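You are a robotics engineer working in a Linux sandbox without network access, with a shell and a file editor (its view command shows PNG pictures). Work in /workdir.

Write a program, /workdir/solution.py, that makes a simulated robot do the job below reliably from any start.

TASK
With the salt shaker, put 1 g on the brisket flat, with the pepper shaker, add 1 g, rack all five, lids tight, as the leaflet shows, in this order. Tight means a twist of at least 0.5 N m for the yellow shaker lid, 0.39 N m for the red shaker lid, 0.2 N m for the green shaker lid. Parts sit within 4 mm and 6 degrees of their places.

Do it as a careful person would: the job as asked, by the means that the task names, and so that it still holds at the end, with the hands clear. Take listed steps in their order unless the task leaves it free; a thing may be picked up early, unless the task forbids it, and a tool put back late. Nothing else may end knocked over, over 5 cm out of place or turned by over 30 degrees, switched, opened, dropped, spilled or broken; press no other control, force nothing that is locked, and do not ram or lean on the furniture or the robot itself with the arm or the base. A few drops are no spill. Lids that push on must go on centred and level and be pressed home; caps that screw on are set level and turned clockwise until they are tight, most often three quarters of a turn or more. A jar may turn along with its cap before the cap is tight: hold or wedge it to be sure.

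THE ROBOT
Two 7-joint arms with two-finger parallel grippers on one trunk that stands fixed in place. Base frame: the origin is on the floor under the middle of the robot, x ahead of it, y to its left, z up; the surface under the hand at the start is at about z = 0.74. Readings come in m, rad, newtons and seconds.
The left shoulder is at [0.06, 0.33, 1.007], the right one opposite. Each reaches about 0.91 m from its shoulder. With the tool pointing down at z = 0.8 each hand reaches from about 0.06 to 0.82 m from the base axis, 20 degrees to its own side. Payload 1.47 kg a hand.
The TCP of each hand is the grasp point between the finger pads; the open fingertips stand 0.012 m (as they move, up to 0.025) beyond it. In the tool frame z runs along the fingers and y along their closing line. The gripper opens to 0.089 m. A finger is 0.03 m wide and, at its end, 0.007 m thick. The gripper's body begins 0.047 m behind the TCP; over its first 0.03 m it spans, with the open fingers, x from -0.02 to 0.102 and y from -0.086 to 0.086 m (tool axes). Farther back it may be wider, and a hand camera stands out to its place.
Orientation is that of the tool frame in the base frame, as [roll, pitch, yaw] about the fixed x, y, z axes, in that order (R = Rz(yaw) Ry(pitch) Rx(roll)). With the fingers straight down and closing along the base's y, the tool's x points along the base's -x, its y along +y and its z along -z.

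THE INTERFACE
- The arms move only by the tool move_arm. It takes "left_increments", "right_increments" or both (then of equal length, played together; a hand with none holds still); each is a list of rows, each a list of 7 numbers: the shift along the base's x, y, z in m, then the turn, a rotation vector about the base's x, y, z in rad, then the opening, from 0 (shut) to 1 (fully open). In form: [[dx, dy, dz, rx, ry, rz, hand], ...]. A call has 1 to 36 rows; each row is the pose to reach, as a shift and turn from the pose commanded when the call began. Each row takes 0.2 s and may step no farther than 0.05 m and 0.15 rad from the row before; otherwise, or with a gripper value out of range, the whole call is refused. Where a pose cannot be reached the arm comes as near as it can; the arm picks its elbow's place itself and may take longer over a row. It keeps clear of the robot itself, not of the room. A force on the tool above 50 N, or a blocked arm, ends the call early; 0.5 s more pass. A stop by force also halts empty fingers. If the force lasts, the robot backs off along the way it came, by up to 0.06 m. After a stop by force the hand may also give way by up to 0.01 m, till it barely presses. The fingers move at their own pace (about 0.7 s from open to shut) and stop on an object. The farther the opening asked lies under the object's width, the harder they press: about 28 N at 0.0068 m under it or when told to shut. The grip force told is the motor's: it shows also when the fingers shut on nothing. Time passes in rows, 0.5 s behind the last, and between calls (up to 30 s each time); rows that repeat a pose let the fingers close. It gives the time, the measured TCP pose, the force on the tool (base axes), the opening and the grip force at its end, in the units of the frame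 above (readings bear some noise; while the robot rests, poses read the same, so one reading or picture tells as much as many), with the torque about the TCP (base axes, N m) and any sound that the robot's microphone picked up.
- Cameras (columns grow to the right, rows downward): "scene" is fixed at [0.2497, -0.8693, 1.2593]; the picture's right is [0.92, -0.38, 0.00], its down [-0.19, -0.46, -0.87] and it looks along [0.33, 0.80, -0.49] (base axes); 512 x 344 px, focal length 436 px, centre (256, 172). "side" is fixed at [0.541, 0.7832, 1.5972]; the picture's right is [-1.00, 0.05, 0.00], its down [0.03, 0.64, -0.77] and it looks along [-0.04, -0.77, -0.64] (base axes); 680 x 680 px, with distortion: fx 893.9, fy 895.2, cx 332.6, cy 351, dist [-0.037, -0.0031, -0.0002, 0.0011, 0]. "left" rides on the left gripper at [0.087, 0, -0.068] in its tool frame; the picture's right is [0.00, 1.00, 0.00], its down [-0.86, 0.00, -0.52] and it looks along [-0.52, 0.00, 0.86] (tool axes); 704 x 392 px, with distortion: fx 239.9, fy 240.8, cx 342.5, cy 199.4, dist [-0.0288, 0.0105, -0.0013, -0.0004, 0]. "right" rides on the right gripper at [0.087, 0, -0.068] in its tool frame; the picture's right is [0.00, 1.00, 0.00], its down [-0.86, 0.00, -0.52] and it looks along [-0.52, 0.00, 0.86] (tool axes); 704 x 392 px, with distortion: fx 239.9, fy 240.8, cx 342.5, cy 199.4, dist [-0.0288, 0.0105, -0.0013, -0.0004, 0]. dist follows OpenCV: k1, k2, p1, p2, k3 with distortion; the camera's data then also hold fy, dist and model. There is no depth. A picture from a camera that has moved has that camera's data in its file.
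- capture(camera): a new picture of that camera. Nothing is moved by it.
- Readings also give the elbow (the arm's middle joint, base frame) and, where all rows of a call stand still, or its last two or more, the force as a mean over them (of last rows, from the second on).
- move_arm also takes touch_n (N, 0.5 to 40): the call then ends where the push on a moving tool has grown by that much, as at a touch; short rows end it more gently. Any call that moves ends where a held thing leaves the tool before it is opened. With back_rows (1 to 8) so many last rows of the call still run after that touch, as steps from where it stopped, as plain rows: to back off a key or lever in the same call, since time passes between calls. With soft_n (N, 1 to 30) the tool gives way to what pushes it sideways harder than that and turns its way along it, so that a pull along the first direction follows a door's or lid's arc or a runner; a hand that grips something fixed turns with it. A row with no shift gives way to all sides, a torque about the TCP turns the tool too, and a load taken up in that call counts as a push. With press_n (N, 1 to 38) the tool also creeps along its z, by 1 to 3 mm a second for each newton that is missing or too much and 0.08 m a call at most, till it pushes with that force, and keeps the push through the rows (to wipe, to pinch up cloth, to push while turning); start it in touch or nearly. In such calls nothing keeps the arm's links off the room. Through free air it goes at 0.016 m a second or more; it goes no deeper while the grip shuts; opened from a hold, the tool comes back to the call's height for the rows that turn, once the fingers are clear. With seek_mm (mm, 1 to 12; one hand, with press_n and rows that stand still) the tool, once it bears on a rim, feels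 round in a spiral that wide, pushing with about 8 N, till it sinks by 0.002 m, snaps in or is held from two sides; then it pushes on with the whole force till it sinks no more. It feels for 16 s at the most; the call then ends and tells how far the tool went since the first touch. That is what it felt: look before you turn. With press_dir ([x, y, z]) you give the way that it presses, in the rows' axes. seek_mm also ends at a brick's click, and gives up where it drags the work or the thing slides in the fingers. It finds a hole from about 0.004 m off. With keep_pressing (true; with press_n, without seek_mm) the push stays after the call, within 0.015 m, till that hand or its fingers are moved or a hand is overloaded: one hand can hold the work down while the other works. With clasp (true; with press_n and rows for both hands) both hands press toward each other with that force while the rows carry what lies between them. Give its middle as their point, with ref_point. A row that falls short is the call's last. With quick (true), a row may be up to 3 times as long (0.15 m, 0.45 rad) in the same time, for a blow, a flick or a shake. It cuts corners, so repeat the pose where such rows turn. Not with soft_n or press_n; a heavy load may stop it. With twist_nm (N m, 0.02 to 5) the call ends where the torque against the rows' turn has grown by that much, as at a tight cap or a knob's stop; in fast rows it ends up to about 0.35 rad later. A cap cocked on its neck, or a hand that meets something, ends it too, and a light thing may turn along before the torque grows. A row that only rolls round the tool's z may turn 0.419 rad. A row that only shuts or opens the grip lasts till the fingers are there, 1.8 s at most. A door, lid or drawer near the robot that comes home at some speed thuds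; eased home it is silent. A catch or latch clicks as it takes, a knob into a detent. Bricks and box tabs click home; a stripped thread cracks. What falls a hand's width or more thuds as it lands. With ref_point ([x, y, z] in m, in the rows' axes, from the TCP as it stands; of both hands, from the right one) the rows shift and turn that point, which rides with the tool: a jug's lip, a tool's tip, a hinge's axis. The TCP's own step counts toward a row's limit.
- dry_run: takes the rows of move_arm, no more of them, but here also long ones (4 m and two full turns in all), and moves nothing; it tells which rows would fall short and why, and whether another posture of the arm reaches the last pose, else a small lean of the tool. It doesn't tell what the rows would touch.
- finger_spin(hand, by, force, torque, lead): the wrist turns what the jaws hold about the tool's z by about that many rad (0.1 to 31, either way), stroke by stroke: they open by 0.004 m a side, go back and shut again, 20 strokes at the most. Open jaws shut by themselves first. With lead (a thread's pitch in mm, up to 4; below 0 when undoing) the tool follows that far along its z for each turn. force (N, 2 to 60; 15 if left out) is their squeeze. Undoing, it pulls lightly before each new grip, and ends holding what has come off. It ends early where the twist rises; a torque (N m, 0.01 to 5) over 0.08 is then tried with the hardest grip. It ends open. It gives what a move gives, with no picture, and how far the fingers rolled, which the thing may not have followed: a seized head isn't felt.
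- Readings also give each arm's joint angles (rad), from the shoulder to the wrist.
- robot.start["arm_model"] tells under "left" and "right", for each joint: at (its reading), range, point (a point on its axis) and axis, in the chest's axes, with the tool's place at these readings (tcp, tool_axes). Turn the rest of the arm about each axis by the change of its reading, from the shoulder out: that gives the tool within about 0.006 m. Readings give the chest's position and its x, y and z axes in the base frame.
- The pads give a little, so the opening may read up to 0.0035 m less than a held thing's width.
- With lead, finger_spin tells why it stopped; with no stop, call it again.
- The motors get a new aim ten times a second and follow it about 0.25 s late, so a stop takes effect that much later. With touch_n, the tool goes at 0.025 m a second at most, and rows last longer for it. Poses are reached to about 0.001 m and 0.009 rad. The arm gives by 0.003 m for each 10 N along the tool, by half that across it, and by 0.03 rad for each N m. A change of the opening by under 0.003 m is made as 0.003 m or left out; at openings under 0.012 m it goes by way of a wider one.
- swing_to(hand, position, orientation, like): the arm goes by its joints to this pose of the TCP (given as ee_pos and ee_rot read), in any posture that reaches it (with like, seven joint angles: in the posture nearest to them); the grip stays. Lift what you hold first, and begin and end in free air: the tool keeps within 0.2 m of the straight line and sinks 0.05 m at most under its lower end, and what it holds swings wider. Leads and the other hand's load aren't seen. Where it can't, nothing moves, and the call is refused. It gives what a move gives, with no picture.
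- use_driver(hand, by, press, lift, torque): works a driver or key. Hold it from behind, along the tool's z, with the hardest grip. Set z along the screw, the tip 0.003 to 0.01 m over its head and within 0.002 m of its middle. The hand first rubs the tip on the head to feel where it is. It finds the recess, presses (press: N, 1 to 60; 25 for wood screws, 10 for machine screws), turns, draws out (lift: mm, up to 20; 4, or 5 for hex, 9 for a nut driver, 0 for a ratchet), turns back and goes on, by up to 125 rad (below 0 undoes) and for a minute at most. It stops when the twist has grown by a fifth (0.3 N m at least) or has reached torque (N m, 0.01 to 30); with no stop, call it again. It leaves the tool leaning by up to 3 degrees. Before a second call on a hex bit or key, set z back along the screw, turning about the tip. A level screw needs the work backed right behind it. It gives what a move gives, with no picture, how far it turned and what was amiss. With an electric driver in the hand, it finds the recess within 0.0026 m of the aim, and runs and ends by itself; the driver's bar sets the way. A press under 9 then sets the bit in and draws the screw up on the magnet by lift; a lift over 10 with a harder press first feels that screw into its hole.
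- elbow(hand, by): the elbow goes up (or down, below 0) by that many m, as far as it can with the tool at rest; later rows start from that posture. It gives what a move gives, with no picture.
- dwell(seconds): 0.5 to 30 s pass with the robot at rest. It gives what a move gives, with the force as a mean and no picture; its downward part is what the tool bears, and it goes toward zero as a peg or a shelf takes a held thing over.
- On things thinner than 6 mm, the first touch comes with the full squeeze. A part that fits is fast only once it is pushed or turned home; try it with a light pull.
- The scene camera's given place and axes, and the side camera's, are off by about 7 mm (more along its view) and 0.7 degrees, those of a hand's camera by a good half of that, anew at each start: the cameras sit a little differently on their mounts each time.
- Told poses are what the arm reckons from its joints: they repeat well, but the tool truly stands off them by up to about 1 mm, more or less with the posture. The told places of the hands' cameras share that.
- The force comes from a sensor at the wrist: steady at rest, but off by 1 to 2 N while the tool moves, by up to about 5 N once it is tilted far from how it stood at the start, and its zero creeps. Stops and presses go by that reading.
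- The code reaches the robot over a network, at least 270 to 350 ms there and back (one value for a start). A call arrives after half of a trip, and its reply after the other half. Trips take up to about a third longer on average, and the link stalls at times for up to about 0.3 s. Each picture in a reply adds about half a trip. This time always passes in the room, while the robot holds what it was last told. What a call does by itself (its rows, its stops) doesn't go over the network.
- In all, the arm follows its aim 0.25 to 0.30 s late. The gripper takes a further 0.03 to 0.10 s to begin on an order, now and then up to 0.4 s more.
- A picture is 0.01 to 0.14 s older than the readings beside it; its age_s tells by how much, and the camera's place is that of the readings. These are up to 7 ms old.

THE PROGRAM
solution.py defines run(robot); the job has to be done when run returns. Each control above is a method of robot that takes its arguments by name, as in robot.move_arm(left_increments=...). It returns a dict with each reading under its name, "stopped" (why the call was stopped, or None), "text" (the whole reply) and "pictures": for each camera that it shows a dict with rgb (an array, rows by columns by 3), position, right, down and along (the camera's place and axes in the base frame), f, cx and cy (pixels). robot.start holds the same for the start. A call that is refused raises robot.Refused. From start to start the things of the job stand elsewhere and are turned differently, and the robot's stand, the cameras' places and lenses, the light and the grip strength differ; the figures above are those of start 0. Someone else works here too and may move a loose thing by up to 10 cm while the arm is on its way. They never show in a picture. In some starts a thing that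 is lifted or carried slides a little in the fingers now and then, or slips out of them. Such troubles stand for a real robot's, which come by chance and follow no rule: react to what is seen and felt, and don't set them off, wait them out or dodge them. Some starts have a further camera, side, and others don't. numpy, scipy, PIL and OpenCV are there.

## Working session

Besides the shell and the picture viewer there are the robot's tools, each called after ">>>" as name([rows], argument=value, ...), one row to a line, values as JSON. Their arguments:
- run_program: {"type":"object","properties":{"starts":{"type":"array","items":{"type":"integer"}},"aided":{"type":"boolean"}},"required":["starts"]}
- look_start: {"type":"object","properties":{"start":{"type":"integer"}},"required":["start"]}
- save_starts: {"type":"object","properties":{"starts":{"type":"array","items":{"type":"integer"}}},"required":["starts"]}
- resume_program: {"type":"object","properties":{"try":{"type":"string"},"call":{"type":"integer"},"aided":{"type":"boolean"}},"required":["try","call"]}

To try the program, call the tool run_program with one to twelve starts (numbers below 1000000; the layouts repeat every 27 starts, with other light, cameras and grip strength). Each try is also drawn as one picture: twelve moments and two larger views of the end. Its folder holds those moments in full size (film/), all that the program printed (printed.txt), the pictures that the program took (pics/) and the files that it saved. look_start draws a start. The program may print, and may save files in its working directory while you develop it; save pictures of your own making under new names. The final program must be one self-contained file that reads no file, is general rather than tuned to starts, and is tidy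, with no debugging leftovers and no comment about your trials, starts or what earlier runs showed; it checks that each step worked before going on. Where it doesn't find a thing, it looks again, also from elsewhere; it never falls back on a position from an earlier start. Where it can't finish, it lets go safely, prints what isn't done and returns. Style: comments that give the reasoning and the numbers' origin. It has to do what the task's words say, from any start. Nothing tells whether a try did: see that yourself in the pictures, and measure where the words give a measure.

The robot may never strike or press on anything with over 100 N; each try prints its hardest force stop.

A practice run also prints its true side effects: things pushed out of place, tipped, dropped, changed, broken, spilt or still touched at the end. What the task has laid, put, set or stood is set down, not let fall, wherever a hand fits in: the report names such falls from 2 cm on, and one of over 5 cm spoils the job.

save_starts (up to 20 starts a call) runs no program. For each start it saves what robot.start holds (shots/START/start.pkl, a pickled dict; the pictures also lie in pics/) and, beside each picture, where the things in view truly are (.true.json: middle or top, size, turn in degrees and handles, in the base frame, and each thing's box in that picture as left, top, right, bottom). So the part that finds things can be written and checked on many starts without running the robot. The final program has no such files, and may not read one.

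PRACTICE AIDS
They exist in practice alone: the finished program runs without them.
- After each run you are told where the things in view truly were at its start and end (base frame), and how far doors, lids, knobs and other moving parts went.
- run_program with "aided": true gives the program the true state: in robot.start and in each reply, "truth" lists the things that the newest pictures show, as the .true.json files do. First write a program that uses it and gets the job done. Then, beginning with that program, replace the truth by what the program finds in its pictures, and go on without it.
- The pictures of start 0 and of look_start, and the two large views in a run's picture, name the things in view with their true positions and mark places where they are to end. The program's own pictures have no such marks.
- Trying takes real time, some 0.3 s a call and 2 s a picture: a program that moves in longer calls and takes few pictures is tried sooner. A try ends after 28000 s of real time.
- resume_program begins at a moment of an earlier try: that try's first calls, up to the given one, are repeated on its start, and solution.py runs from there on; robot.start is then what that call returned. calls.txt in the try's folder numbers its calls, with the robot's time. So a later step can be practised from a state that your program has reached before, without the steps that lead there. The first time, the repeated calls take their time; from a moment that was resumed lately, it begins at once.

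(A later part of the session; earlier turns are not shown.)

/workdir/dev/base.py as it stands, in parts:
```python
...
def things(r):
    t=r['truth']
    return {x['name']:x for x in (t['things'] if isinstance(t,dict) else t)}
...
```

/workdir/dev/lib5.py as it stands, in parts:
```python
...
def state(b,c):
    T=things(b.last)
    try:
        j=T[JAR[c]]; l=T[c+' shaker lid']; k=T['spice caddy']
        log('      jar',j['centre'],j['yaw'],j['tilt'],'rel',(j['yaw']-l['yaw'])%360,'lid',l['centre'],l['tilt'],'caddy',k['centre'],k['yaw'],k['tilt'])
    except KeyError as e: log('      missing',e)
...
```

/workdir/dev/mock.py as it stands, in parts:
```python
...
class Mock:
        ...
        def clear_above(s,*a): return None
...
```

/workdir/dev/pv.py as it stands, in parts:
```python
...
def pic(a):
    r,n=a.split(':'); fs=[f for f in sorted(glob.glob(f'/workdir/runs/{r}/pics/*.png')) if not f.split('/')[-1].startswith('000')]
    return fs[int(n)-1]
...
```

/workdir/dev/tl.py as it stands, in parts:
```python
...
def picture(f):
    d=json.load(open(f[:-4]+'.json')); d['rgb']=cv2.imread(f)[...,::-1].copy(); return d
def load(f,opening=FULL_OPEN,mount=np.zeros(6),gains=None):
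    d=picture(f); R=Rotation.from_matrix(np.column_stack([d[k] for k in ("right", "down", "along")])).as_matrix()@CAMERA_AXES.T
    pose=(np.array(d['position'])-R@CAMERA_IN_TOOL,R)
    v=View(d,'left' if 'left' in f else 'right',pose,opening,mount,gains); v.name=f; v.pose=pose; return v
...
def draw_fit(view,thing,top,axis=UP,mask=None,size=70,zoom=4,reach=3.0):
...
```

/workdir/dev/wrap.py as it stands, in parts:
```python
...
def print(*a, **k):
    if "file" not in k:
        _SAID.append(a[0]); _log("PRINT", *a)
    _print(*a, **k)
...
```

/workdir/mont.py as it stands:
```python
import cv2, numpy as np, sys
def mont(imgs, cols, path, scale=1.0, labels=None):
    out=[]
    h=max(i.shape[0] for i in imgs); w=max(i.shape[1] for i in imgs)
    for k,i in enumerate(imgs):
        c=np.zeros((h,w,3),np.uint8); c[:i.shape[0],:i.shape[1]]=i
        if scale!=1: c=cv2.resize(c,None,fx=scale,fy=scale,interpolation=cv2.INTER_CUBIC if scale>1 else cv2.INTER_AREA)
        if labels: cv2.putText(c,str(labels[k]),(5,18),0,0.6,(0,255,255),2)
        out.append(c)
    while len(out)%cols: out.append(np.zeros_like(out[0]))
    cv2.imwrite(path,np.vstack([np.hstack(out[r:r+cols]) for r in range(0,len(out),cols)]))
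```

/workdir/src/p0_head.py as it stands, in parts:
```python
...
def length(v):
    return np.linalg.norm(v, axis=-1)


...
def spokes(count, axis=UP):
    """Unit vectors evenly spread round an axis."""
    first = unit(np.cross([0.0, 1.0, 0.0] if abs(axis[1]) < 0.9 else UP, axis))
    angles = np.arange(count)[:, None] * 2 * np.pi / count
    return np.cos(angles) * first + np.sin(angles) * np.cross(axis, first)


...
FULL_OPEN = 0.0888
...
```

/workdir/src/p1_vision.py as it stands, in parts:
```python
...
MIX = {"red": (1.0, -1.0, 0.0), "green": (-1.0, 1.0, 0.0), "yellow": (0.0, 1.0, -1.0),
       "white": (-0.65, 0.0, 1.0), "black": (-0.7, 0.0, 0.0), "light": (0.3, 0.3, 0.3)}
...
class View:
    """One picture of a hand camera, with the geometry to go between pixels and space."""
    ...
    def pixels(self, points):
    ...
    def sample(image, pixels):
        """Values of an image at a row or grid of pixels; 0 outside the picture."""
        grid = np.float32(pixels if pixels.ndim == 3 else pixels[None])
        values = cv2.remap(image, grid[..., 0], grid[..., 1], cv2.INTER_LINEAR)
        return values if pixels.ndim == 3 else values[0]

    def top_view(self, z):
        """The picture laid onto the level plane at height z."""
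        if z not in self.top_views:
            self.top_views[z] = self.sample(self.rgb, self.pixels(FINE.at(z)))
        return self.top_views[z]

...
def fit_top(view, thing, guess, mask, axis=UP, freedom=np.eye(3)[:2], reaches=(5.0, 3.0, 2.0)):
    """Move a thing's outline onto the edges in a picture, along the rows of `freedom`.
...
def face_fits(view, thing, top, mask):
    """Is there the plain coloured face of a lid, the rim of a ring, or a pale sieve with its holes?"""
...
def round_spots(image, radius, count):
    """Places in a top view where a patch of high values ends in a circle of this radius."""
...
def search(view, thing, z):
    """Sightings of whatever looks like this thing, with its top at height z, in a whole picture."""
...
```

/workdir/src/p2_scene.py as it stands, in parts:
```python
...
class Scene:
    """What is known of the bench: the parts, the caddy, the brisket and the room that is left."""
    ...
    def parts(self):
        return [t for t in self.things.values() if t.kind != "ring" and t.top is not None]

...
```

```bash
cd /workdir && cat dev/wrap.py dev/tl.py dev/pv.py dev/ed.py dev/lg.sh build.sh; ls runs | tail -15; ls runs/023_start30 runs/023_start30/pics | head -40
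```

```text
# ================================================================ development wrapper
import time as _time, traceback as _tb
_LOG = open("log.txt", "w")
_N = [0, 0.0]
_SAID = []
_print = print
def print(*a, **k):
    if "file" not in k:
        _SAID.append(a[0]); _log("PRINT", *a)
    _print(*a, **k)
_LAST, _PICS = [{}], [0]
def _log(*a):
    print(*a, file=_LOG, flush=True)
def _r(v, n=1, k=1e3):
    return str(np.round(np.asarray(v, float) * k, n).tolist()).replace(" ", "")
def _truth_tops(reply):
    out = {}
    for t in reply.get("truth") or []:
        n = t["name"]
        for c in COLOURS:
            key = ("shaker", c) if n == SPICE[c] + " shaker" else ("lid", c) if n == c + " shaker lid" else None
            if key:
                h = SIZES[key[0]][c in TINS][0]
                out[key] = (np.array(t["centre"]) + [0, 0, h / 2], t.get("tilt", 0), t.get("yaw"))
        if n == "spice caddy":
            for c in COLOURS:
                out["ring", c] = (ring_top(np.array([*t["centre"][:2], t["yaw"] * DEG]), c), 0, t["yaw"])
    return out
class _Proxy:
    def __init__(self, robot):
        self._robot, self.start, self.Refused = robot, robot.start, robot.Refused
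    def __getattr__(self, name):
        f = getattr(self._robot, name)
        def call(**kw):
            _N[0] += 1
            if _N[1] > 1500 or max([_SAID.count(m) for m in _SAID], default=0) > 1:
                raise KeyboardInterrupt
            hand = kw.get("hand") or kw.get("camera") or ("left" if "left_increments" in kw else "right" if "right_increments" in kw else _N[2] if len(_N) > 2 else "right")
            _N[2:] = [hand]
            try:
                r = f(**kw)
            except self.Refused as e:
                _log(f"  {_N[0]} {name} {hand} REFUSED {e}")
                raise
            if name == "dry_run":
                if "would fall short" in r["text"]:
                    _log(f"  {_N[0]} dry_run {hand}", r["text"][:300].replace("\n", " | "))
                return r
            if name == "capture":
                _LAST[:] = [r]
                _PICS[0] += 1
                _log(f"  {_N[0]} capture {hand} #{_PICS[0]}")
                return r
            _N[1] = r["time"]
            extra = [l for l in r["text"].split("\n") if not l.startswith(("left_", "right_", "chest", "time", "truth", "stopped")) and "joints allow" not in l]
            opt = {k: v for k, v in kw.items() if k in ("touch_n", "quick", "twist_nm", "press_n", "soft_n", "seek_mm")}
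            rows = len(kw.get(hand + "_increments", []))
            _log(f"  {_N[0]} {name[:4]} {hand[0]} n{rows} t{r['time']:.1f} p{_r(r[hand + '_ee_pos'])} F{_r(r[hand + '_ft_force'], 1, 1)} M{_r(r[hand + '_moment'], 2, 1)} w{r[hand + '_gripper_width'] * 1e3:.1f}",
                 opt or "", (r["stopped"] or "")[:200], [e[:160] for e in extra] if name != "capture" and extra else "",
                 "q" + _r(r[hand + "_joint angles"], 2, 1) if name == "swing_to" else "")
            return r
        return call
def _trace(cls, name):
    raw = cls.__dict__[name]
    f = raw.__func__ if isinstance(raw, staticmethod) else raw
    def show(a):
        return (a.name if isinstance(a, Thing) else a.hand if isinstance(a, Arm) else a if isinstance(a, str) else f"{a:.3f}" if isinstance(a, float) else
                f"Hold({a.arm.hand} lean {a.lean / DEG:.0f} az {a.azimuth / DEG:.0f} ret {a.retreat} cost {a.cost:.2f})" if isinstance(a, Hold) else
                "(" + ",".join(map(show, a)) + ")" if isinstance(a, tuple) else "None" if a is None else str(a) if isinstance(a, bool) else "_")
    def g(*a, **k):
        t0 = _time.process_time()
        if cls is Job:
            _log(f"> {name}", *[show(x) for x in a if not isinstance(x, Job)], f"t{_N[1]:.0f}")
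        try:
            r = f(*a, **k)
        except Trouble as e:
            if not hasattr(e, "logged"):
                e.logged = _log(f"! {name}: {e}")
            raise
        if r is not None or cls is not Job:
            _log(f"< {name}", show(r), f"cpu {_time.process_time() - t0:.1f}")
        return r
    setattr(cls, name, staticmethod(g) if isinstance(raw, staticmethod) else g)
for _n in _TRACED:
    _trace(Job, _n)
for _n in ("transfer", "placing", "side_hold", "screwing"):
    _trace(Planner, _n)
import json as _json
_STATE = open("state.txt", "w")
def _state(job, arm):
    sc = job.scene
    L = lambda v: None if v is None else np.asarray(v).tolist()
    print(_json.dumps({"n": _PICS[0] + 1, "hand": arm.hand, "pose": [L(arm.pose[0]), L(arm.pose[1])], "width": arm.width, "gains": L(arm.gains),
                       "load": arm.load and [arm.load.kind, arm.load.colour], "grasp": L(arm.grasp), "lean": arm.lean,
                       "things": [[t.kind, t.colour, L(t.top), t.placed, t.held] for t in sc.things.values()],
                       "mounts": {h: L(v) for h, v in sc.mounts.items()}, "caddy": L(sc.caddy), "meat": L(sc.meat)}), file=_STATE, flush=True)
_look = Job.look
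def _look2(self, arm):
    t0 = _time.process_time()
    g0 = arm.grasp if arm.load else None
    _state(self, arm)
    seen, moved = _look(self, arm)
    T = _truth_tops(_LAST[0])
    print(_json.dumps({"truth": _PICS[0], "T": [[*k, v[0].tolist(), v[1]] for k, v in T.items()]}), file=_STATE, flush=True)
    def one(t):
        k = (t.kind, t.colour)
        return f"{t.colour[:2]}.{t.kind[0]}" + (_r(t.top - T[k][0], 0).replace(".0", "") + (f"tilt{T[k][1]}" if T[k][1] else "") if k in T else "")
    _log("  look", "MOVED" if moved else "", " ".join(one(t) for t in seen), ("| load " + one(arm.load) + " dgrasp" + _r(arm.grasp - g0)) if arm.load else "", f"cpu {_time.process_time() - t0:.1f}")
    return seen, moved
Job.look = _look2
_take_in = Scene.take_in
def _take_in2(self, views):
    t0 = _time.process_time()
    m = _take_in(self, views)
    _log("  take_in missing", m, f"cpu {_time.process_time() - t0:.1f}", {t.name: _r(t.top, 0) for t in self.parts()}, "caddy", self.caddy, "meat", self.meat, "mounts", {h: _r(v) for h, v in self.mounts.items()})
    return m
Scene.take_in = _take_in2
def run(robot):
    job = Job(_Proxy(robot))
    try:
        _main(job)
    except KeyboardInterrupt:
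        print("ABORTED")
    except Exception:
        _log(_tb.format_exc())
        print("CRASH", _tb.format_exc()[-150:])
    _log("END t", _N[1])
import sys,json,glob,time,os,pickle
sys.path.insert(0,'/workdir'); os.chdir('/workdir')
for f in sorted(glob.glob('src/p*.py')): exec(compile(open(f).read(),f,'exec'))
from lay import truth
from mont import mont
np.set_printoptions(precision=4,suppress=True,linewidth=180)
CAMERA_IN_TOOL = np.array([0.087, 0.0, -0.068])
CAMERA_AXES = np.array([[0.0, -0.8555, -0.5178], [1.0, 0.0, 0.0], [0.0, -0.5178, 0.8555]])
def picture(f):
    d=json.load(open(f[:-4]+'.json')); d['rgb']=cv2.imread(f)[...,::-1].copy(); return d
def load(f,opening=FULL_OPEN,mount=np.zeros(6),gains=None):
    d=picture(f); R=Rotation.from_matrix(np.column_stack([d[k] for k in ("right", "down", "along")])).as_matrix()@CAMERA_AXES.T
    pose=(np.array(d['position'])-R@CAMERA_IN_TOOL,R)
    v=View(d,'left' if 'left' in f else 'right',pose,opening,mount,gains); v.name=f; v.pose=pose; return v
def true_parts(s):
    T=truth(s%27); out={}
    t=T['spice caddy']; cad=np.array([*t['centre'][:2],np.radians(t['yaw'])])
    for c in COLOURS:
        out['lid',c]=np.array(T[c+' shaker lid']['centre'][:2]); out['shaker',c]=np.array(T[SPICE[c]+' shaker']['centre'][:2]); out['ring',c]=ring_top(cad,c)[:2]
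    out['caddy']=cad; out['meat']=np.array(T['brisket flat']['centre'][:2])
    return out
def room_picture(sc):
    solid=sc.room<0; h=np.where(solid.any(-1),(solid*np.arange(1,len(LEVELS)+1)).max(-1),0)
    im=cv2.applyColorMap(np.uint8(np.clip(h*10,0,255)),cv2.COLORMAP_JET); im[h==0]=230
    im=cv2.resize(im,None,fx=3,fy=3,interpolation=cv2.INTER_NEAREST)
    for t in sc.things.values():
        i,j=COARSE.cells(t.top); cv2.circle(im,(int(j*3+1),int(i*3+1)),int(t.radius/0.005*3),{'red':(0,0,255),'green':(0,160,0),'yellow':(0,200,255),'black':(0,0,0),'white':(150,150,150)}[t.colour],-1 if t.kind=='shaker' else 2 if t.kind=='lid' else 1)
    i,j=COARSE.cells(sc.meat); cv2.circle(im,(int(j*3),int(i*3)),6,(255,0,255),-1)
    return im[::-1,::-1].copy()
def report(sc,s):
    TP=true_parts(s)
    e=np.array([(t.top[:2]-TP[k])*1e3 for k,t in sc.things.items()])
    print(s,'mean err',e.mean(0).round(1),'worst',length(e).max().round(1),'meat',((sc.meat[:2]-TP['meat'])*1e3).round(),'yaw',(wrap(sc.caddy[2]-TP['caddy'][2])/DEG).round(1),'n',[len(t) for t in sc.tracks])
sys.path.insert(0,'/workdir/dev')
from pv import pic
def draw_fit(view,thing,top,axis=UP,mask=None,size=70,zoom=4,reach=3.0):
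    mask=view.clear if mask is None else mask
    c=view.pixels(top); half=int(max(size,1.6*length(view.pixels(top+thing.radius*spokes(8))-c).max())); zoom=max(1,int(round(size*zoom/half)))
    im=np.uint8(np.clip(view.rgb,0,255))[...,::-1]; M=np.float32([[zoom,0,zoom*(half-c[0])],[0,zoom,zoom*(half-c[1])]])
    im=cv2.warpAffine(im,M,(2*half*zoom,2*half*zoom),flags=cv2.INTER_CUBIC); P=lambda p:tuple(np.rint(M@[*p,1]).astype(int))
    offsets,outward,mixes=outline_of(view,thing,top,axis)
    if len(offsets):
        edge,normal,found=view.edges(top+offsets,outward,axis,mixes,reach); vis=view.sample(mask,view.pixels(top+offsets))>0
        for p,e,f,v in zip(view.pixels(top+offsets),edge,found,vis):
            cv2.circle(im,P(p),1,(255,0,0) if v else (128,128,128),-1)
            if f and v: cv2.circle(im,P(e),2,(0,255,0) if length(e-p)<1 else (0,0,255),1)
    return cv2.resize(im,(2*size*4,2*size*4),interpolation=cv2.INTER_AREA)
# pv.py scale cols RUN:N ... -> v/a.png (N = capture number)
import sys,glob,cv2; sys.path.insert(0,'/workdir')
from mont import mont
def pic(a):
    r,n=a.split(':'); fs=[f for f in sorted(glob.glob(f'/workdir/runs/{r}/pics/*.png')) if not f.split('/')[-1].startswith('000')]
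    return fs[int(n)-1]
if __name__=='__main__':
    fs=[pic(a) for a in sys.argv[3:]]; print([f.split('/')[-1] for f in fs])
    mont([cv2.imread(f) for f in fs],int(sys.argv[2]),'/workdir/v/a.png',scale=float(sys.argv[1]),labels=sys.argv[3:])
def sub(p,old,new,count=1):
    p='/workdir/src/'+{'0':'p0_head','1':'p1_vision','2':'p2_scene','3':'p3_arm','4':'p4_plan','5':'p5_job'}[str(p)]+'.py'
    s=open(p).read(); assert s.count(old)>=1,('missing',old[:60]); assert count!=1 or s.count(old)==1,('many',old[:60])
    open(p,'w').write(s.replace(old,new))
def cut(p,a,b,new):
    p='/workdir/src/'+{'0':'p0_head','1':'p1_vision','2':'p2_scene','3':'p3_arm','4':'p4_plan','5':'p5_job'}[str(p)]+'.py'
    s=open(p).read(); assert s.count(a)==1,('a',s.count(a),a); i=s.index(a); j=s.index(b,i) if b else len(s)
    open(p,'w').write(s[:i]+new+s[j:])
#!/bin/bash
# lg.sh RUN 'start-regex' N : N lines of the log from the first match
grep -m1 -A$3 -- "$2" /workdir/runs/$1/log.txt | cut -c1-${4:-190} | sed 's/   */ /g; s/stopped in row \([0-9]*\).*/STOP\1/'
#!/bin/bash
# usage: build.sh final | full | noseason | survey | FILE
cd /workdir
cat src/p*.py > solution.py
[ "$1" = final ] && exit
echo '_TRACED = [n for n in "survey reach_for take set_down take_for_seat line_up insert leave_seated season meat_stays rack press_lid screw_lid run_down tighten check_rack clear_hands".split() if n in Job.__dict__]' >> solution.py
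cat dev/wrap.py >> solution.py
case $1 in
full) echo 'def _main(job): job.run()' >> solution.py;;
noseason) printf 'def _main(job):\n    job.strokes_owed = dict.fromkeys(TINS, 0)\n    job.run()\n' >> solution.py;;
survey) printf 'def _main(job):\n    job.survey([arm.view(job.scene.mounts[arm.hand], job.robot.start) for arm in job.arms])\n' >> solution.py;;
*) cat $1 >> solution.py;;
esac
python3 -m py_compile solution.py
022_start29
022_start32
022_start41
023_start28
023_start30
023_start31
023_start33
023_start34
023_start35
023_start37
023_start38
023_start39
023_start41
023_start42
023_start47
runs/023_start30:
calls.txt
film
film.png
log.txt
pics
printed.txt
solution.py
state.txt

runs/023_start30/pics:
000_left.json
000_left.png
000_right.json
000_right.png
000_scene.json
000_scene.png
000_side.json
000_side.png
005_left.json
005_left.png
009_left.json
009_left.png
012_left.json
012_left.png
016_left.json
016_left.png
020_left.json
020_left.png
025_right.json
025_right.png
029_right.json
029_right.png
032_right.json
032_right.png
036_right.json
036_right.png
040_right.json
040_right.png
044_right.json
```

```bash
cd /workdir && grep -n -i "black\|trouble\|take_in" runs/023_start30/log.txt | cut -c1-260 | tail -50
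```

```text
37:  take_in missing [] cpu 11.9 {'thyme shaker': '[815.0,251.0,840.0]', 'paprika shaker': '[380.0,81.0,840.0]', 'garlic shaker': '[607.0,331.0,840.0]', 'pepper shaker': '[429.0,-186.0,835.0]', 'salt shaker': '[449.0,12.0,835.0]', 'green lid': '[762.0,134.0,75
133:> season black t175
621:> rack black t841
711:> press_lid black t933
712:> take_for_seat black lid t933
714:> take black lid _ t933
715:> reach_for black lid _ t933
814:! check_rack: not seen in the rack: black lid
815:PRINT Trouble: not seen in the rack: black lid
859:  take_in missing ['black lid'] cpu 2.1 {'thyme shaker': '[709.0,-106.0,852.0]', 'paprika shaker': '[688.0,-35.0,852.0]', 'garlic shaker': '[668.0,36.0,852.0]', 'pepper shaker': '[630.0,-94.0,847.0]', 'salt shaker': '[609.0,-17.0,847.0]', 'green lid': '[70
899:  take_in missing ['black lid'] cpu 5.7 {'thyme shaker': '[709.0,-106.0,852.0]', 'paprika shaker': '[688.0,-35.0,852.0]', 'garlic shaker': '[668.0,36.0,852.0]', 'pepper shaker': '[630.0,-94.0,847.0]', 'salt shaker': '[609.0,-17.0,847.0]', 'green lid': '[70
900:! survey: not found standing upright: black lid
901:PRINT Trouble: not found standing upright: black lid
902:PRINT Stopped, not found standing upright: black lid.  Not done: the last check.
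```

```bash
cd /workdir && sed -n 711,815p runs/023_start30/log.txt | cut -c1-200 | grep -v "^  [0-9]* \(move\|dwel\|swin\)" | head -70; for s in 28 31 33 34 37 38 39 41 42; do echo == $s; grep "PRINT" runs/023_start$s/log.txt | cut -c1-160; done
```

```text
> press_lid black t933
> take_for_seat black lid t933
< transfer Hold(left lean 15 az -51 ret 0.0 cost 0.24) cpu 1.7
> take black lid _ t933
> reach_for black lid _ t933
< transfer Hold(left lean 15 az -51 ret 0.0 cost 0.24) cpu 1.4
  466 capture left #75
  look  ye.l[0,-1,0] bl.l[1,-1,0] wh.l[0,-1,1] wh.s[-0,-1,0]  cpu 0.1
  468 capture left #76
  look  bl.l[0,-1,0]  cpu 0.1
< reach_for Hold(left lean 15 az -51 ret 0.0 cost 0.24) cpu 1.6
  472 capture left #77
  look  ye.l[0,-1,0] wh.s[-0,-1,0] | load bl.l[1,-1,0] dgrasp[0.5,0.5,0.1] cpu 0.1
< take left cpu 1.7
< take_for_seat left cpu 3.4
> insert left t950
> line_up left t950
< placing (Hold(left lean 15 az -37 ret 0.07 cost 0.59),_) cpu 0.1
  475 capture left #78
  look  gr.l[0,-1,0] re.l[-0,-1,0] ye.l[0,-1,0] bl.s[0,-1,0] wh.s[-0,-1,0] | load bl.l[0,-1,-0] dgrasp[-0.5,0.2,-0.1] cpu 0.1
  477 capture left #79
  look  re.l[-0,-1,0] ye.l[0,-1,0] bl.s[-0,-1,0] wh.s[-0,-1,0] | load bl.l[-0,-1,-0] dgrasp[-0.1,0.1,-0.0] cpu 0.1
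< line_up Hold(left lean 15 az -37 ret 0.07 cost 0.59) cpu 0.3
< insert Hold(left lean 15 az -37 ret 0.07 cost 0.59) cpu 0.3
> leave_seated left t973
  491 capture left #80
  look  gr.l[0,-1,0] re.l[-0,-1,0] ye.l[0,-1,0] bl.l[0,0,0] wh.s[-0,-1,0]  cpu 0.1
> press_lid white t976
> take_for_seat white lid t976
< transfer Hold(left lean 0 az -17 ret 0.0 cost 0.00) cpu 1.3
> take white lid _ t976
> reach_for white lid _ t976
< transfer Hold(left lean 0 az -17 ret 0.0 cost 0.00) cpu 1.3
  494 capture left #81
  look  wh.l[0,-1,1]  cpu 0.0
  496 capture left #82
  look  wh.l[1,-1,1]  cpu 0.1
< reach_for Hold(left lean 0 az -17 ret 0.0 cost 0.00) cpu 1.5
  500 capture left #83
  look   | load wh.l[2,-1,1] dgrasp[0.3,0.6,0.0] cpu 0.1
< take left cpu 1.6
< take_for_seat left cpu 2.9
> insert left t992
> line_up left t992
< placing (Hold(left lean 0 az -17 ret 0.07 cost 1.43),_) cpu 0.1
  503 capture left #84
  look  wh.s[0,-1,0] | load wh.l[1,-1,0] dgrasp[-0.2,0.2,0.0] cpu 0.1
  505 capture left #85
  look  wh.s[0,-1,0] | load wh.l[1,-1,-5] dgrasp[0.0,0.0,0.0] cpu 0.1
< line_up Hold(left lean 0 az -17 ret 0.07 cost 1.43) cpu 0.3
< insert Hold(left lean 0 az -17 ret 0.07 cost 1.43) cpu 0.3
> leave_seated left t1009
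  514 capture left #86
  look  ye.l[1,-1,0] wh.l[0,-0,0]  cpu 0.0
> check_rack t1013
  517 capture left #87
  look  gr.l[0,-0,0] re.l[-0,-1,0] ye.l[0,-1,0] wh.l[-0,0,0]  cpu 0.1
  523 capture right #88
  look  gr.l[1,-0,0] re.l[0,-1,0] ye.l[1,-1,0] wh.l[1,0,0]  cpu 0.1
! check_rack: not seen in the rack: black lid
PRINT Trouble: not seen in the rack: black lid
== 28
PRINT Trouble: the black lid does not show at its seat
PRINT Trouble: not found standing upright: pepper shaker, salt shaker, black lid
PRINT Stopped, not found standing upright: pepper shaker, salt shaker, black lid.  Not done: press on the black lid, press on the white lid, the last check.
== 31
PRINT Trouble: the black lid does not show at its seat
PRINT Trouble: not found standing upright: pepper shaker, salt shaker, black lid
PRINT Stopped, not found standing upright: pepper shaker, salt shaker, black lid.  Not done: press on the black lid, press on the white lid, the last check.
== 33
PRINT Trouble: the black lid does not show at its seat
PRINT Trouble: not found standing upright: pepper shaker, salt shaker, black lid
PRINT Stopped, not found standing upright: pepper shaker, salt shaker, black lid.  Not done: press on the black lid, press on the white lid, the last check.
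== 34
PRINT Trouble: not seen in the rack: black lid
PRINT Trouble: not found standing upright: black lid
PRINT Stopped, not found standing upright: black lid.  Not done: the last check.
== 37
PRINT Trouble: the black lid does not show at its seat
PRINT Trouble: not found standing upright: pepper shaker, salt shaker, black lid
PRINT Stopped, not found standing upright: pepper shaker, salt shaker, black lid.  Not done: press on the black lid, press on the white lid, the last check.
== 38
PRINT Trouble: not seen in the rack: black lid
PRINT Trouble: not found standing upright: black lid
PRINT Stopped, not found standing upright: black lid.  Not done: the last check.
== 39
PRINT Trouble: the black lid does not show at its seat
PRINT Trouble: not found standing upright: pepper shaker, salt shaker, black lid
PRINT Stopped, not found standing upright: pepper shaker, salt shaker, black lid.  Not done: press on the black lid, press on the white lid, the last check.
== 41
PRINT Trouble: the black lid does not show at its seat
PRINT Trouble: not found standing upright: pepper shaker, salt shaker, black lid
PRINT Stopped, not found standing upright: pepper shaker, salt shaker, black lid.  Not done: press on the black lid, press on the white lid, the last check.
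== 42
PRINT Trouble: the black lid does not show at its seat
PRINT Trouble: not found standing upright: pepper shaker, salt shaker, black lid
PRINT Stopped, not found standing upright: pepper shaker, salt shaker, black lid.  Not done: press on the black lid, press on the white lid, the last check.
```

```bash
cd /workdir && cat > dev/t_bl.py <<'E'
exec(open('/workdir/dev/tl.py').read())
def states(run):
    S={};T={}
    for l in open(f'runs/{run}/state.txt'):
        d=json.loads(l)
        if 'n' in d: S[d['n']]=d
        else: T[d['truth']]={(k,c):(np.array(p),t) for k,c,p,t in d['T']}
    return S,T
def restore(run,d):
    sc=Scene()
    for k,c,top,placed,held in d['things']:
        t=sc.things[k,c]; t.top=None if top is None else np.array(top); t.placed=placed; t.held=held
    sc.mounts={h:np.array(v) for h,v in d['mounts'].items()}; sc.caddy=np.array(d['caddy']); sc.meat=np.array(d['meat'])
    v=View(picture(pic(f"{run}:{d['n']}")),d['hand'],(np.array(d['pose'][0]),np.array(d['pose'][1])),d['width'],sc.mounts[d['hand']],np.array(d['gains']))
    return sc,v
if __name__=='__main__':
    ims=[];labs=[]
    for s in (28,30,31,33,34,37,38,39,41,42):
        run=f'023_start{s}'; S,T=states(run)
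        for n,d in S.items():
            if any(k=='lid' and c=='black' and p and not h for k,c,_,p,h in d['things']):
                sc,v=restore(run,d); t=sc.things['lid','black']
                mask=v.clear_above(t.top[2],sc.parts())
                vis=np.mean(v.sample(mask, v.pixels(t.top + t.radius * spokes(24))))
                if vis<0.5: continue
                top,m,vi=fit_top(v,t,t.top,mask)
                ff=face_fits(v,t,top,mask)
                print(s,n,'match %.2f vis %.2f'%(m,vi),ff,((top-t.top)*1e3).round(1))
                ims.append(draw_fit(v,t,t.top,mask=mask,size=35)); labs.append(f'{s}:{n} {m:.2f} {ff}')
    mont(ims[:20],5,'v/a.png',scale=1.0,labels=labs[:20])
E
python3 dev/t_bl.py
```

```text
28 80 match 0.46 vis 1.00 True [-1.4 -0.3  0. ]
30 80 match 0.77 vis 1.00 True [0.2 0.6 0. ]
30 84 match 0.81 vis 0.54 True [ 0.1 -0.5  0. ]
30 86 match 0.85 vis 0.54 True [ 0.2 -0.3  0. ]
30 87 match 0.62 vis 1.00 True [ 0.1 -0.7  0. ]
30 88 match 0.46 vis 1.00 True [0.6 0.7 0. ]
31 77 match 0.48 vis 1.00 True [ 1. -1.  0.]
33 76 match 0.40 vis 1.00 True [-0.5  0.5  0. ]
34 80 match 0.71 vis 1.00 True [ 0.9 -0.1  0. ]
34 81 match 0.87 vis 0.79 True [-0.3 -0.1  0. ]
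34 83 match 0.82 vis 0.81 True [ 0. -0.  0.]
34 84 match 0.77 vis 1.00 True [-0.2  0.   0. ]
34 85 match 0.96 vis 1.00 True [-0.4  0.3  0. ]
34 86 match 0.81 vis 1.00 True [ 0.5 -0.   0. ]
34 87 match 0.23 vis 1.00 True [-4.1  1.4  0. ]
34 88 match 0.60 vis 1.00 True [-0.2 -0.3  0. ]
37 76 match 0.44 vis 1.00 True [-0.9  0.2  0. ]
38 80 match 0.83 vis 1.00 True [0.7 0.2 0. ]
38 81 match 0.88 vis 1.00 True [-0.1 -0.4  0. ]
38 84 match 0.75 vis 1.00 True [-0.2  0.   0. ]
38 85 match 0.97 vis 0.60 True [ 0.3 -0.1  0. ]
38 86 match 0.75 vis 1.00 True [0.3 0.1 0. ]
38 87 match 0.48 vis 1.00 True [-1.5  0.3  0. ]
38 88 match 0.65 vis 1.00 True [-1.3  1.3  0. ]
39 77 match 0.65 vis 1.00 True [ 0.1 -0.1  0. ]
41 76 match 0.67 vis 1.00 True [0.7 0.  0. ]
42 76 match 0.40 vis 1.00 True [-0.  -0.4  0. ]
```

View /workdir/v/a.png

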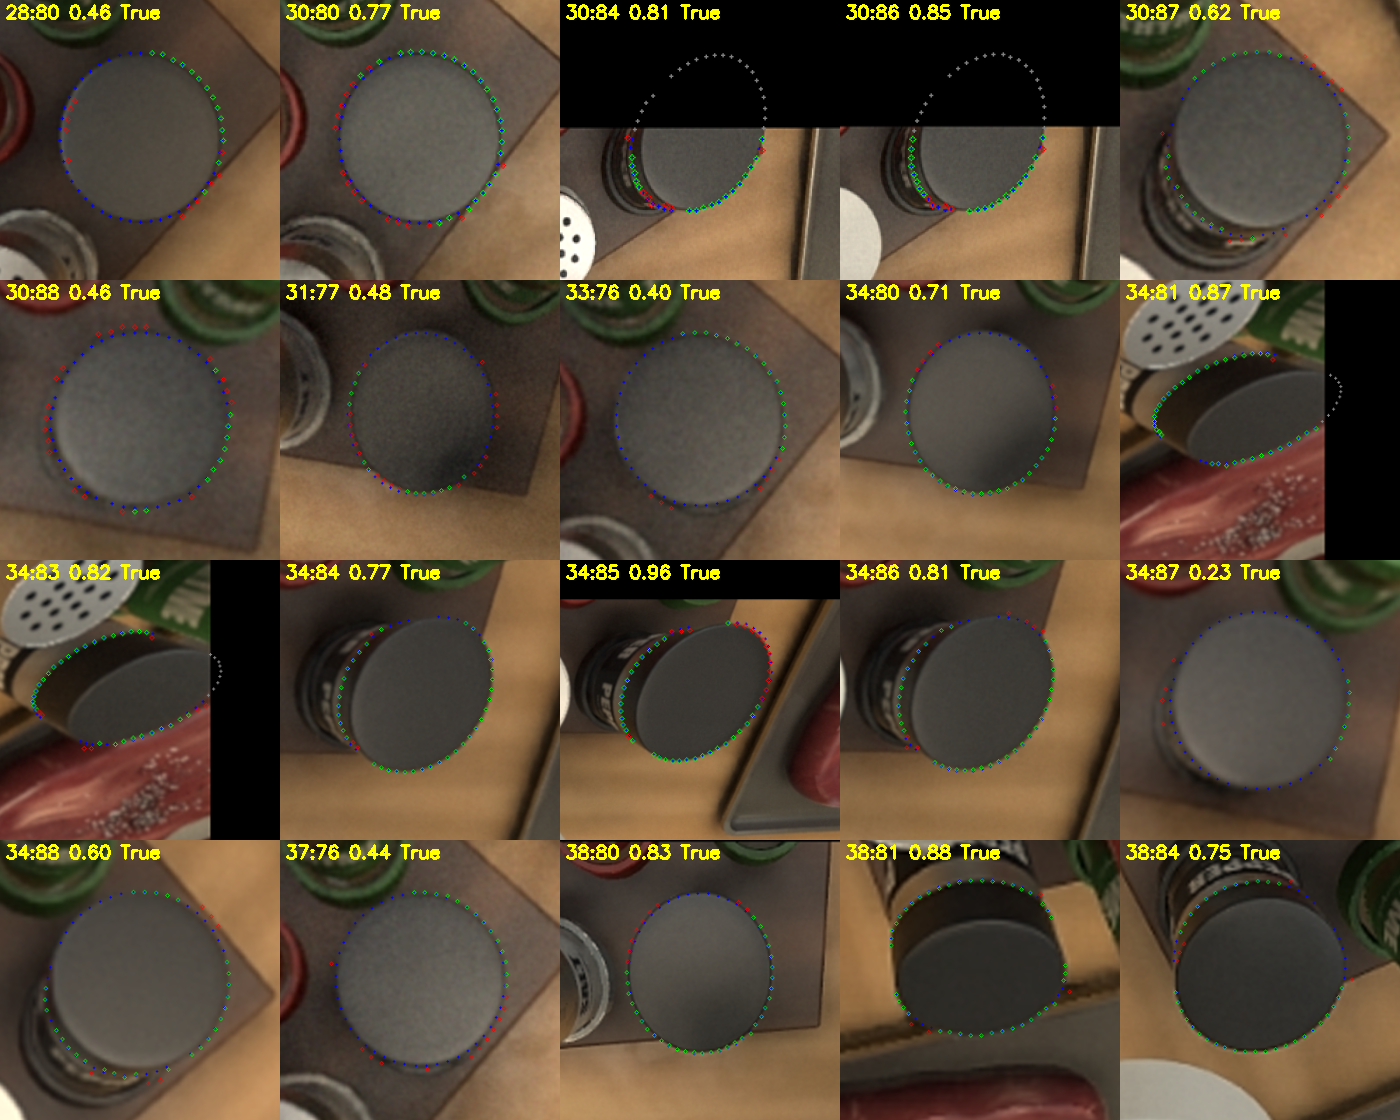

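```bash
cd /workdir && grep -c MOVED runs/02[23]_*/log.txt | tr '\n' ' '; echo; sed -n 38,62p runs/023_start35/log.txt | cut -c1-260; grep take_in runs/023_start28/log.txt | cut -c1-120; ls runs/023_start28/pics | tail -50 | grep png | tr '\n' ' '
```

```text
runs/022_start27/log.txt:0 runs/022_start29/log.txt:0 runs/022_start32/log.txt:0 runs/022_start41/log.txt:0 runs/023_start28/log.txt:0 runs/023_start30/log.txt:0 runs/023_start31/log.txt:0 runs/023_start33/log.txt:0 runs/023_start34/log.txt:0 runs/023_start35/log.txt:0 runs/023_start37/log.txt:0 runs/023_start38/log.txt:0 runs/023_start39/log.txt:0 runs/023_start41/log.txt:0 runs/023_start42/log.txt:0 runs/023_start47/log.txt:0 
> season white t60
< side_hold Hold(right lean 65 az -42 ret 0.0 cost 0.60) cpu 0.2
> take salt shaker _ t60
> reach_for salt shaker _ t60
< side_hold Hold(right lean 65 az -42 ret 0.0 cost 0.60) cpu 0.2
  36 swin r n0 t79.1 p[375.7,-115.8,965.2] F[-0.1,0.0,0.1] M[-0.01,0.0,0.01] w88.7    q[0.93,-0.06,0.23,2.4,-1.03,1.47,2.38]
  37 move r n2 t80.4 p[375.2,-117.4,964.7] F[-0.2,0.2,0.3] M[0.0,0.01,0.0] w88.7    
  38 capture right #12
  look  gr.l[-1,-1,1] re.l[-1,-1,1] gr.r[-0,-1,0] re.r[-0,-0,0] ye.r[-1,0,-0] bl.r[-1,0,0] wh.r[-0,0,0] bl.s[-1,-0,0] wh.s[-1,-0,1]  cpu 0.1
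  39 move r n4 t82.8 p[375.7,-116.8,851.5] F[-0.1,0.3,0.4] M[0.01,0.03,-0.02] w64.0    
  40 capture right #13
  look  wh.l[-0,-0,1] bl.r[-2,0,0] wh.r[-0,-0,0] bl.s[-0,-1,0] wh.s[-1,-1,1]  cpu 0.1
  41 move r n13 t86.9 p[376.1,-117.0,793.0] F[-0.1,0.3,0.2] M[-0.01,0.0,-0.01] w64.0 {'touch_n': 4}   
< reach_for Hold(right lean 65 az -42 ret 0.0 cost 0.60) cpu 0.5
  42 move r n1 t88.7 p[376.0,-116.9,793.2] F[-0.1,0.4,0.4] M[0.0,0.02,-0.02] w49.3    
  43 move r n7 t90.7 p[376.2,-116.0,965.0] F[0.1,0.3,0.0] M[-0.03,-0.01,-0.03] w28.0  stopped in row 7 (right hand): the held thing left the tool; the commanded pose is now the measured one  
! take: the salt shaker slipped out of the fingers
PRINT Trouble: the salt shaker slipped out of the fingers
> clear_hands t91
  44 move r n1 t92.3 p[376.5,-116.1,965.2] F[0.0,0.5,0.0] M[-0.05,-0.01,-0.04] w40.0    
> survey t92
  45 move r n2 t93.6 p[376.0,-116.4,1000.2] F[-0.3,0.0,0.2] M[0.0,-0.02,0.03] w40.0    
  46 swin r n0 t97.5 p[359.3,-550.2,1060.4] F[-0.3,-0.2,0.0] M[0.01,-0.07,0.0] w40.0    q[-0.61,-0.36,-0.02,2.14,-0.01,1.37,-0.13]
  47 move r n2 t98.8 p[360.4,-550.4,1059.4] F[-0.6,0.0,0.1] M[-0.02,-0.1,0.0] w40.0    
  48 swin l n0 t100.9 p[500.0,299.5,1019.6] F[-2.1,-1.8,1.0] M[0.22,-0.2,0.14] w88.7    q[0.07,-0.47,0.01,2.55,-0.08,0.53,0.14]
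  take_in missing [] cpu 11.7 {'thyme shaker': '[851.0,168.0,840.0]', 'paprika shaker': '[524.0,-44.0,840.0]', 'garlic s
  take_in missing ['salt shaker', 'black lid'] cpu 3.0 {'thyme shaker': '[703.0,-143.0,852.0]', 'paprika shaker': '[709.
  take_in missing ['pepper shaker', 'salt shaker', 'black lid'] cpu 3.0 {'thyme shaker': '[703.0,-143.0,852.0]', 'paprik
  take_in missing ['salt shaker', 'black lid'] cpu 7.1 {'thyme shaker': '[703.0,-143.0,852.0]', 'paprika shaker': '[709.
  take_in missing ['pepper shaker', 'salt shaker', 'black lid'] cpu 6.4 {'thyme shaker': '[703.0,-143.0,852.0]', 'paprik
530_left.png 532_left.png 542_left.png 545_left.png 548_left.png 551_left.png 554_left.png 557_left.png 563_right.png 569_right.png 572_right.png 575_right.png 578_right.png 581_right.png 587_left.png 590_left.png 593_left.png 596_left.png 599_left.png 606_right.png 609_right.png 612_right.png 615_right.png 618_right.png 621_right.png 
```

View /workdir/runs/023_start35/film.png

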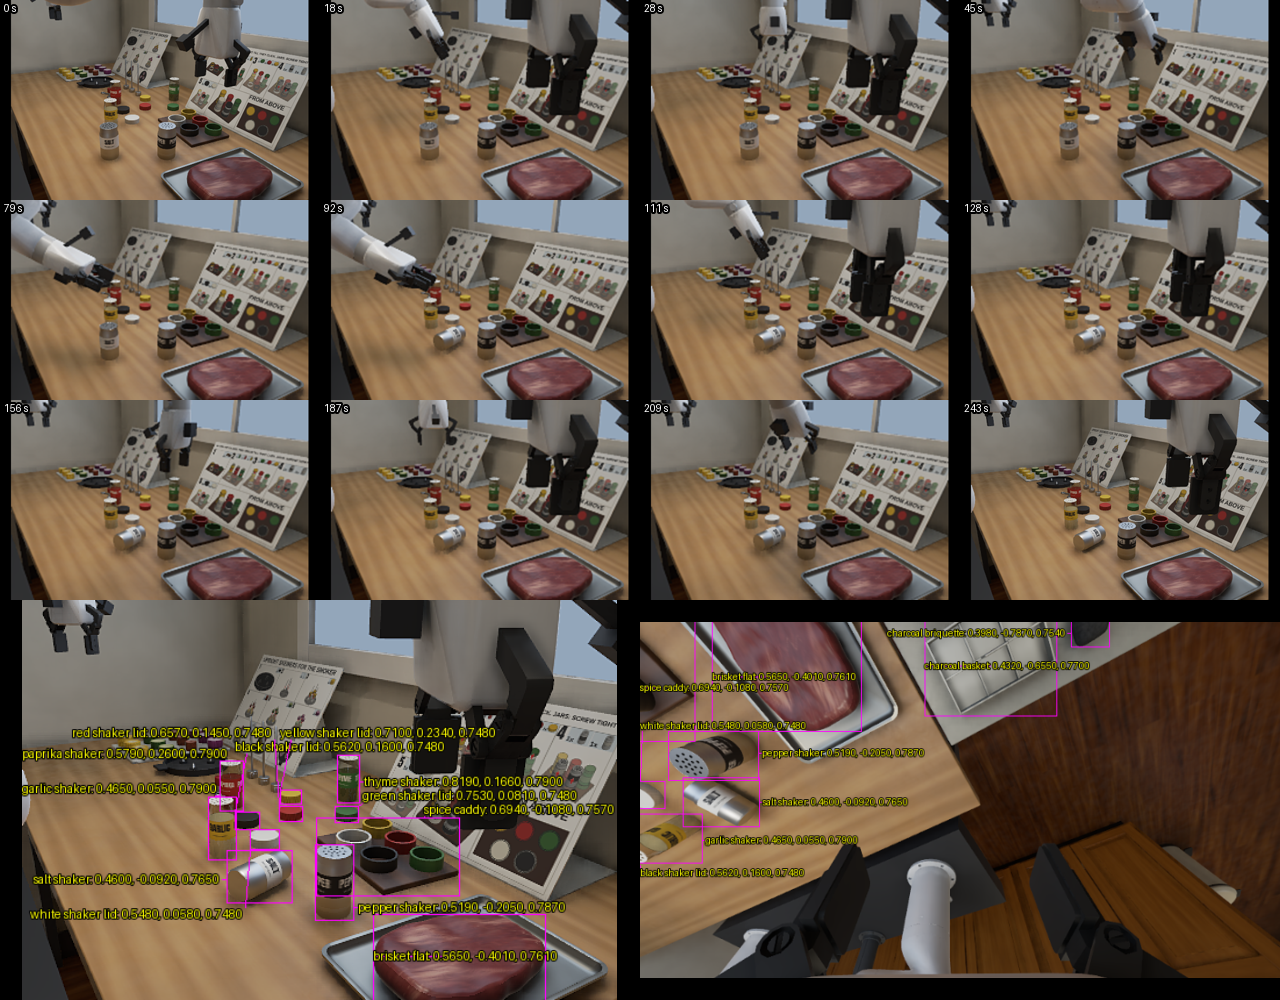

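```bash
cd /workdir && cat > dev/t_rt.py <<'E'
exec(open('/workdir/dev/t_bl.py').read().split("if __name__")[0])
def survey_views(run,first,count,sc,gains):
    out=[]
    for n in range(first,first+count):
        f=pic(f'{run}:{n}'); h='left' if 'left' in f else 'right'
        out.append(load(f,FULL_OPEN,sc.mounts[h],None))
    return out
if __name__=='__main__':
    run='023_start28'; S,T=states(run); n=max(S); sc,v=restore(run,S[n])
    views=survey_views(run,n+1,11,sc,None)
    t=sc.things['shaker','white']; print(t.top,t.placed)
    ims=[];labs=[]
    for v in views:
        top,m,vi=fit_top(v,t,t.top,v.clear)
        if vi<0.3: continue
        ff=face_fits(v,t,top,v.clear); ss=search(v,t,t.top[2])
        image = v.top_view(t.top[2]) @ np.float32(MIX["white"])
        g=round_spots(image, t.face_radius, 10)
        print(v.name[-14:],'match %.2f vis %.2f'%(m,vi),ff,[((s.top-t.top)*1e3).round() for s in ss], (length(g-t.top[:2]).min()*1e3).round() if len(g) else None)
        ims.append(draw_fit(v,t,t.top,size=35)); labs.append(f'{m:.2f} {ff}')
    mont(ims,5,'v/a.png',scale=1.0,labels=labs)
E
python3 dev/t_rt.py
```

```text
[ 0.6409 -0.0241  0.847 ] True
s/545_left.png match 0.96 vis 1.00 True [array([-0., -0.,  0.])] 1.0
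s/548_left.png match 0.94 vis 1.00 True [array([-1., -1.,  0.])] 1.0
s/551_left.png match 1.00 vis 1.00 True [array([-0., -0.,  0.])] 2.0
s/554_left.png match 1.00 vis 0.42 False [] 2.0
s/557_left.png match 0.83 vis 0.98 True [array([ 2., 72.,  0.]), array([-0., -1.,  0.])] 1.0
/563_right.png match 1.00 vis 0.88 True [array([-0.,  0.,  0.])] 1.0
/569_right.png match 1.00 vis 1.00 True [array([-0.,  0.,  0.])] 1.0
/572_right.png match 1.00 vis 1.00 True [array([-1.,  0.,  0.])] 2.0
/575_right.png match 1.00 vis 1.00 True [array([-1., -0.,  0.])] 1.0
/578_right.png match 1.00 vis 0.88 True [array([-1.,  0.,  0.])] 2.0
/581_right.png match 1.00 vis 0.79 True [array([-0.,  0.,  0.])] 1.0
```

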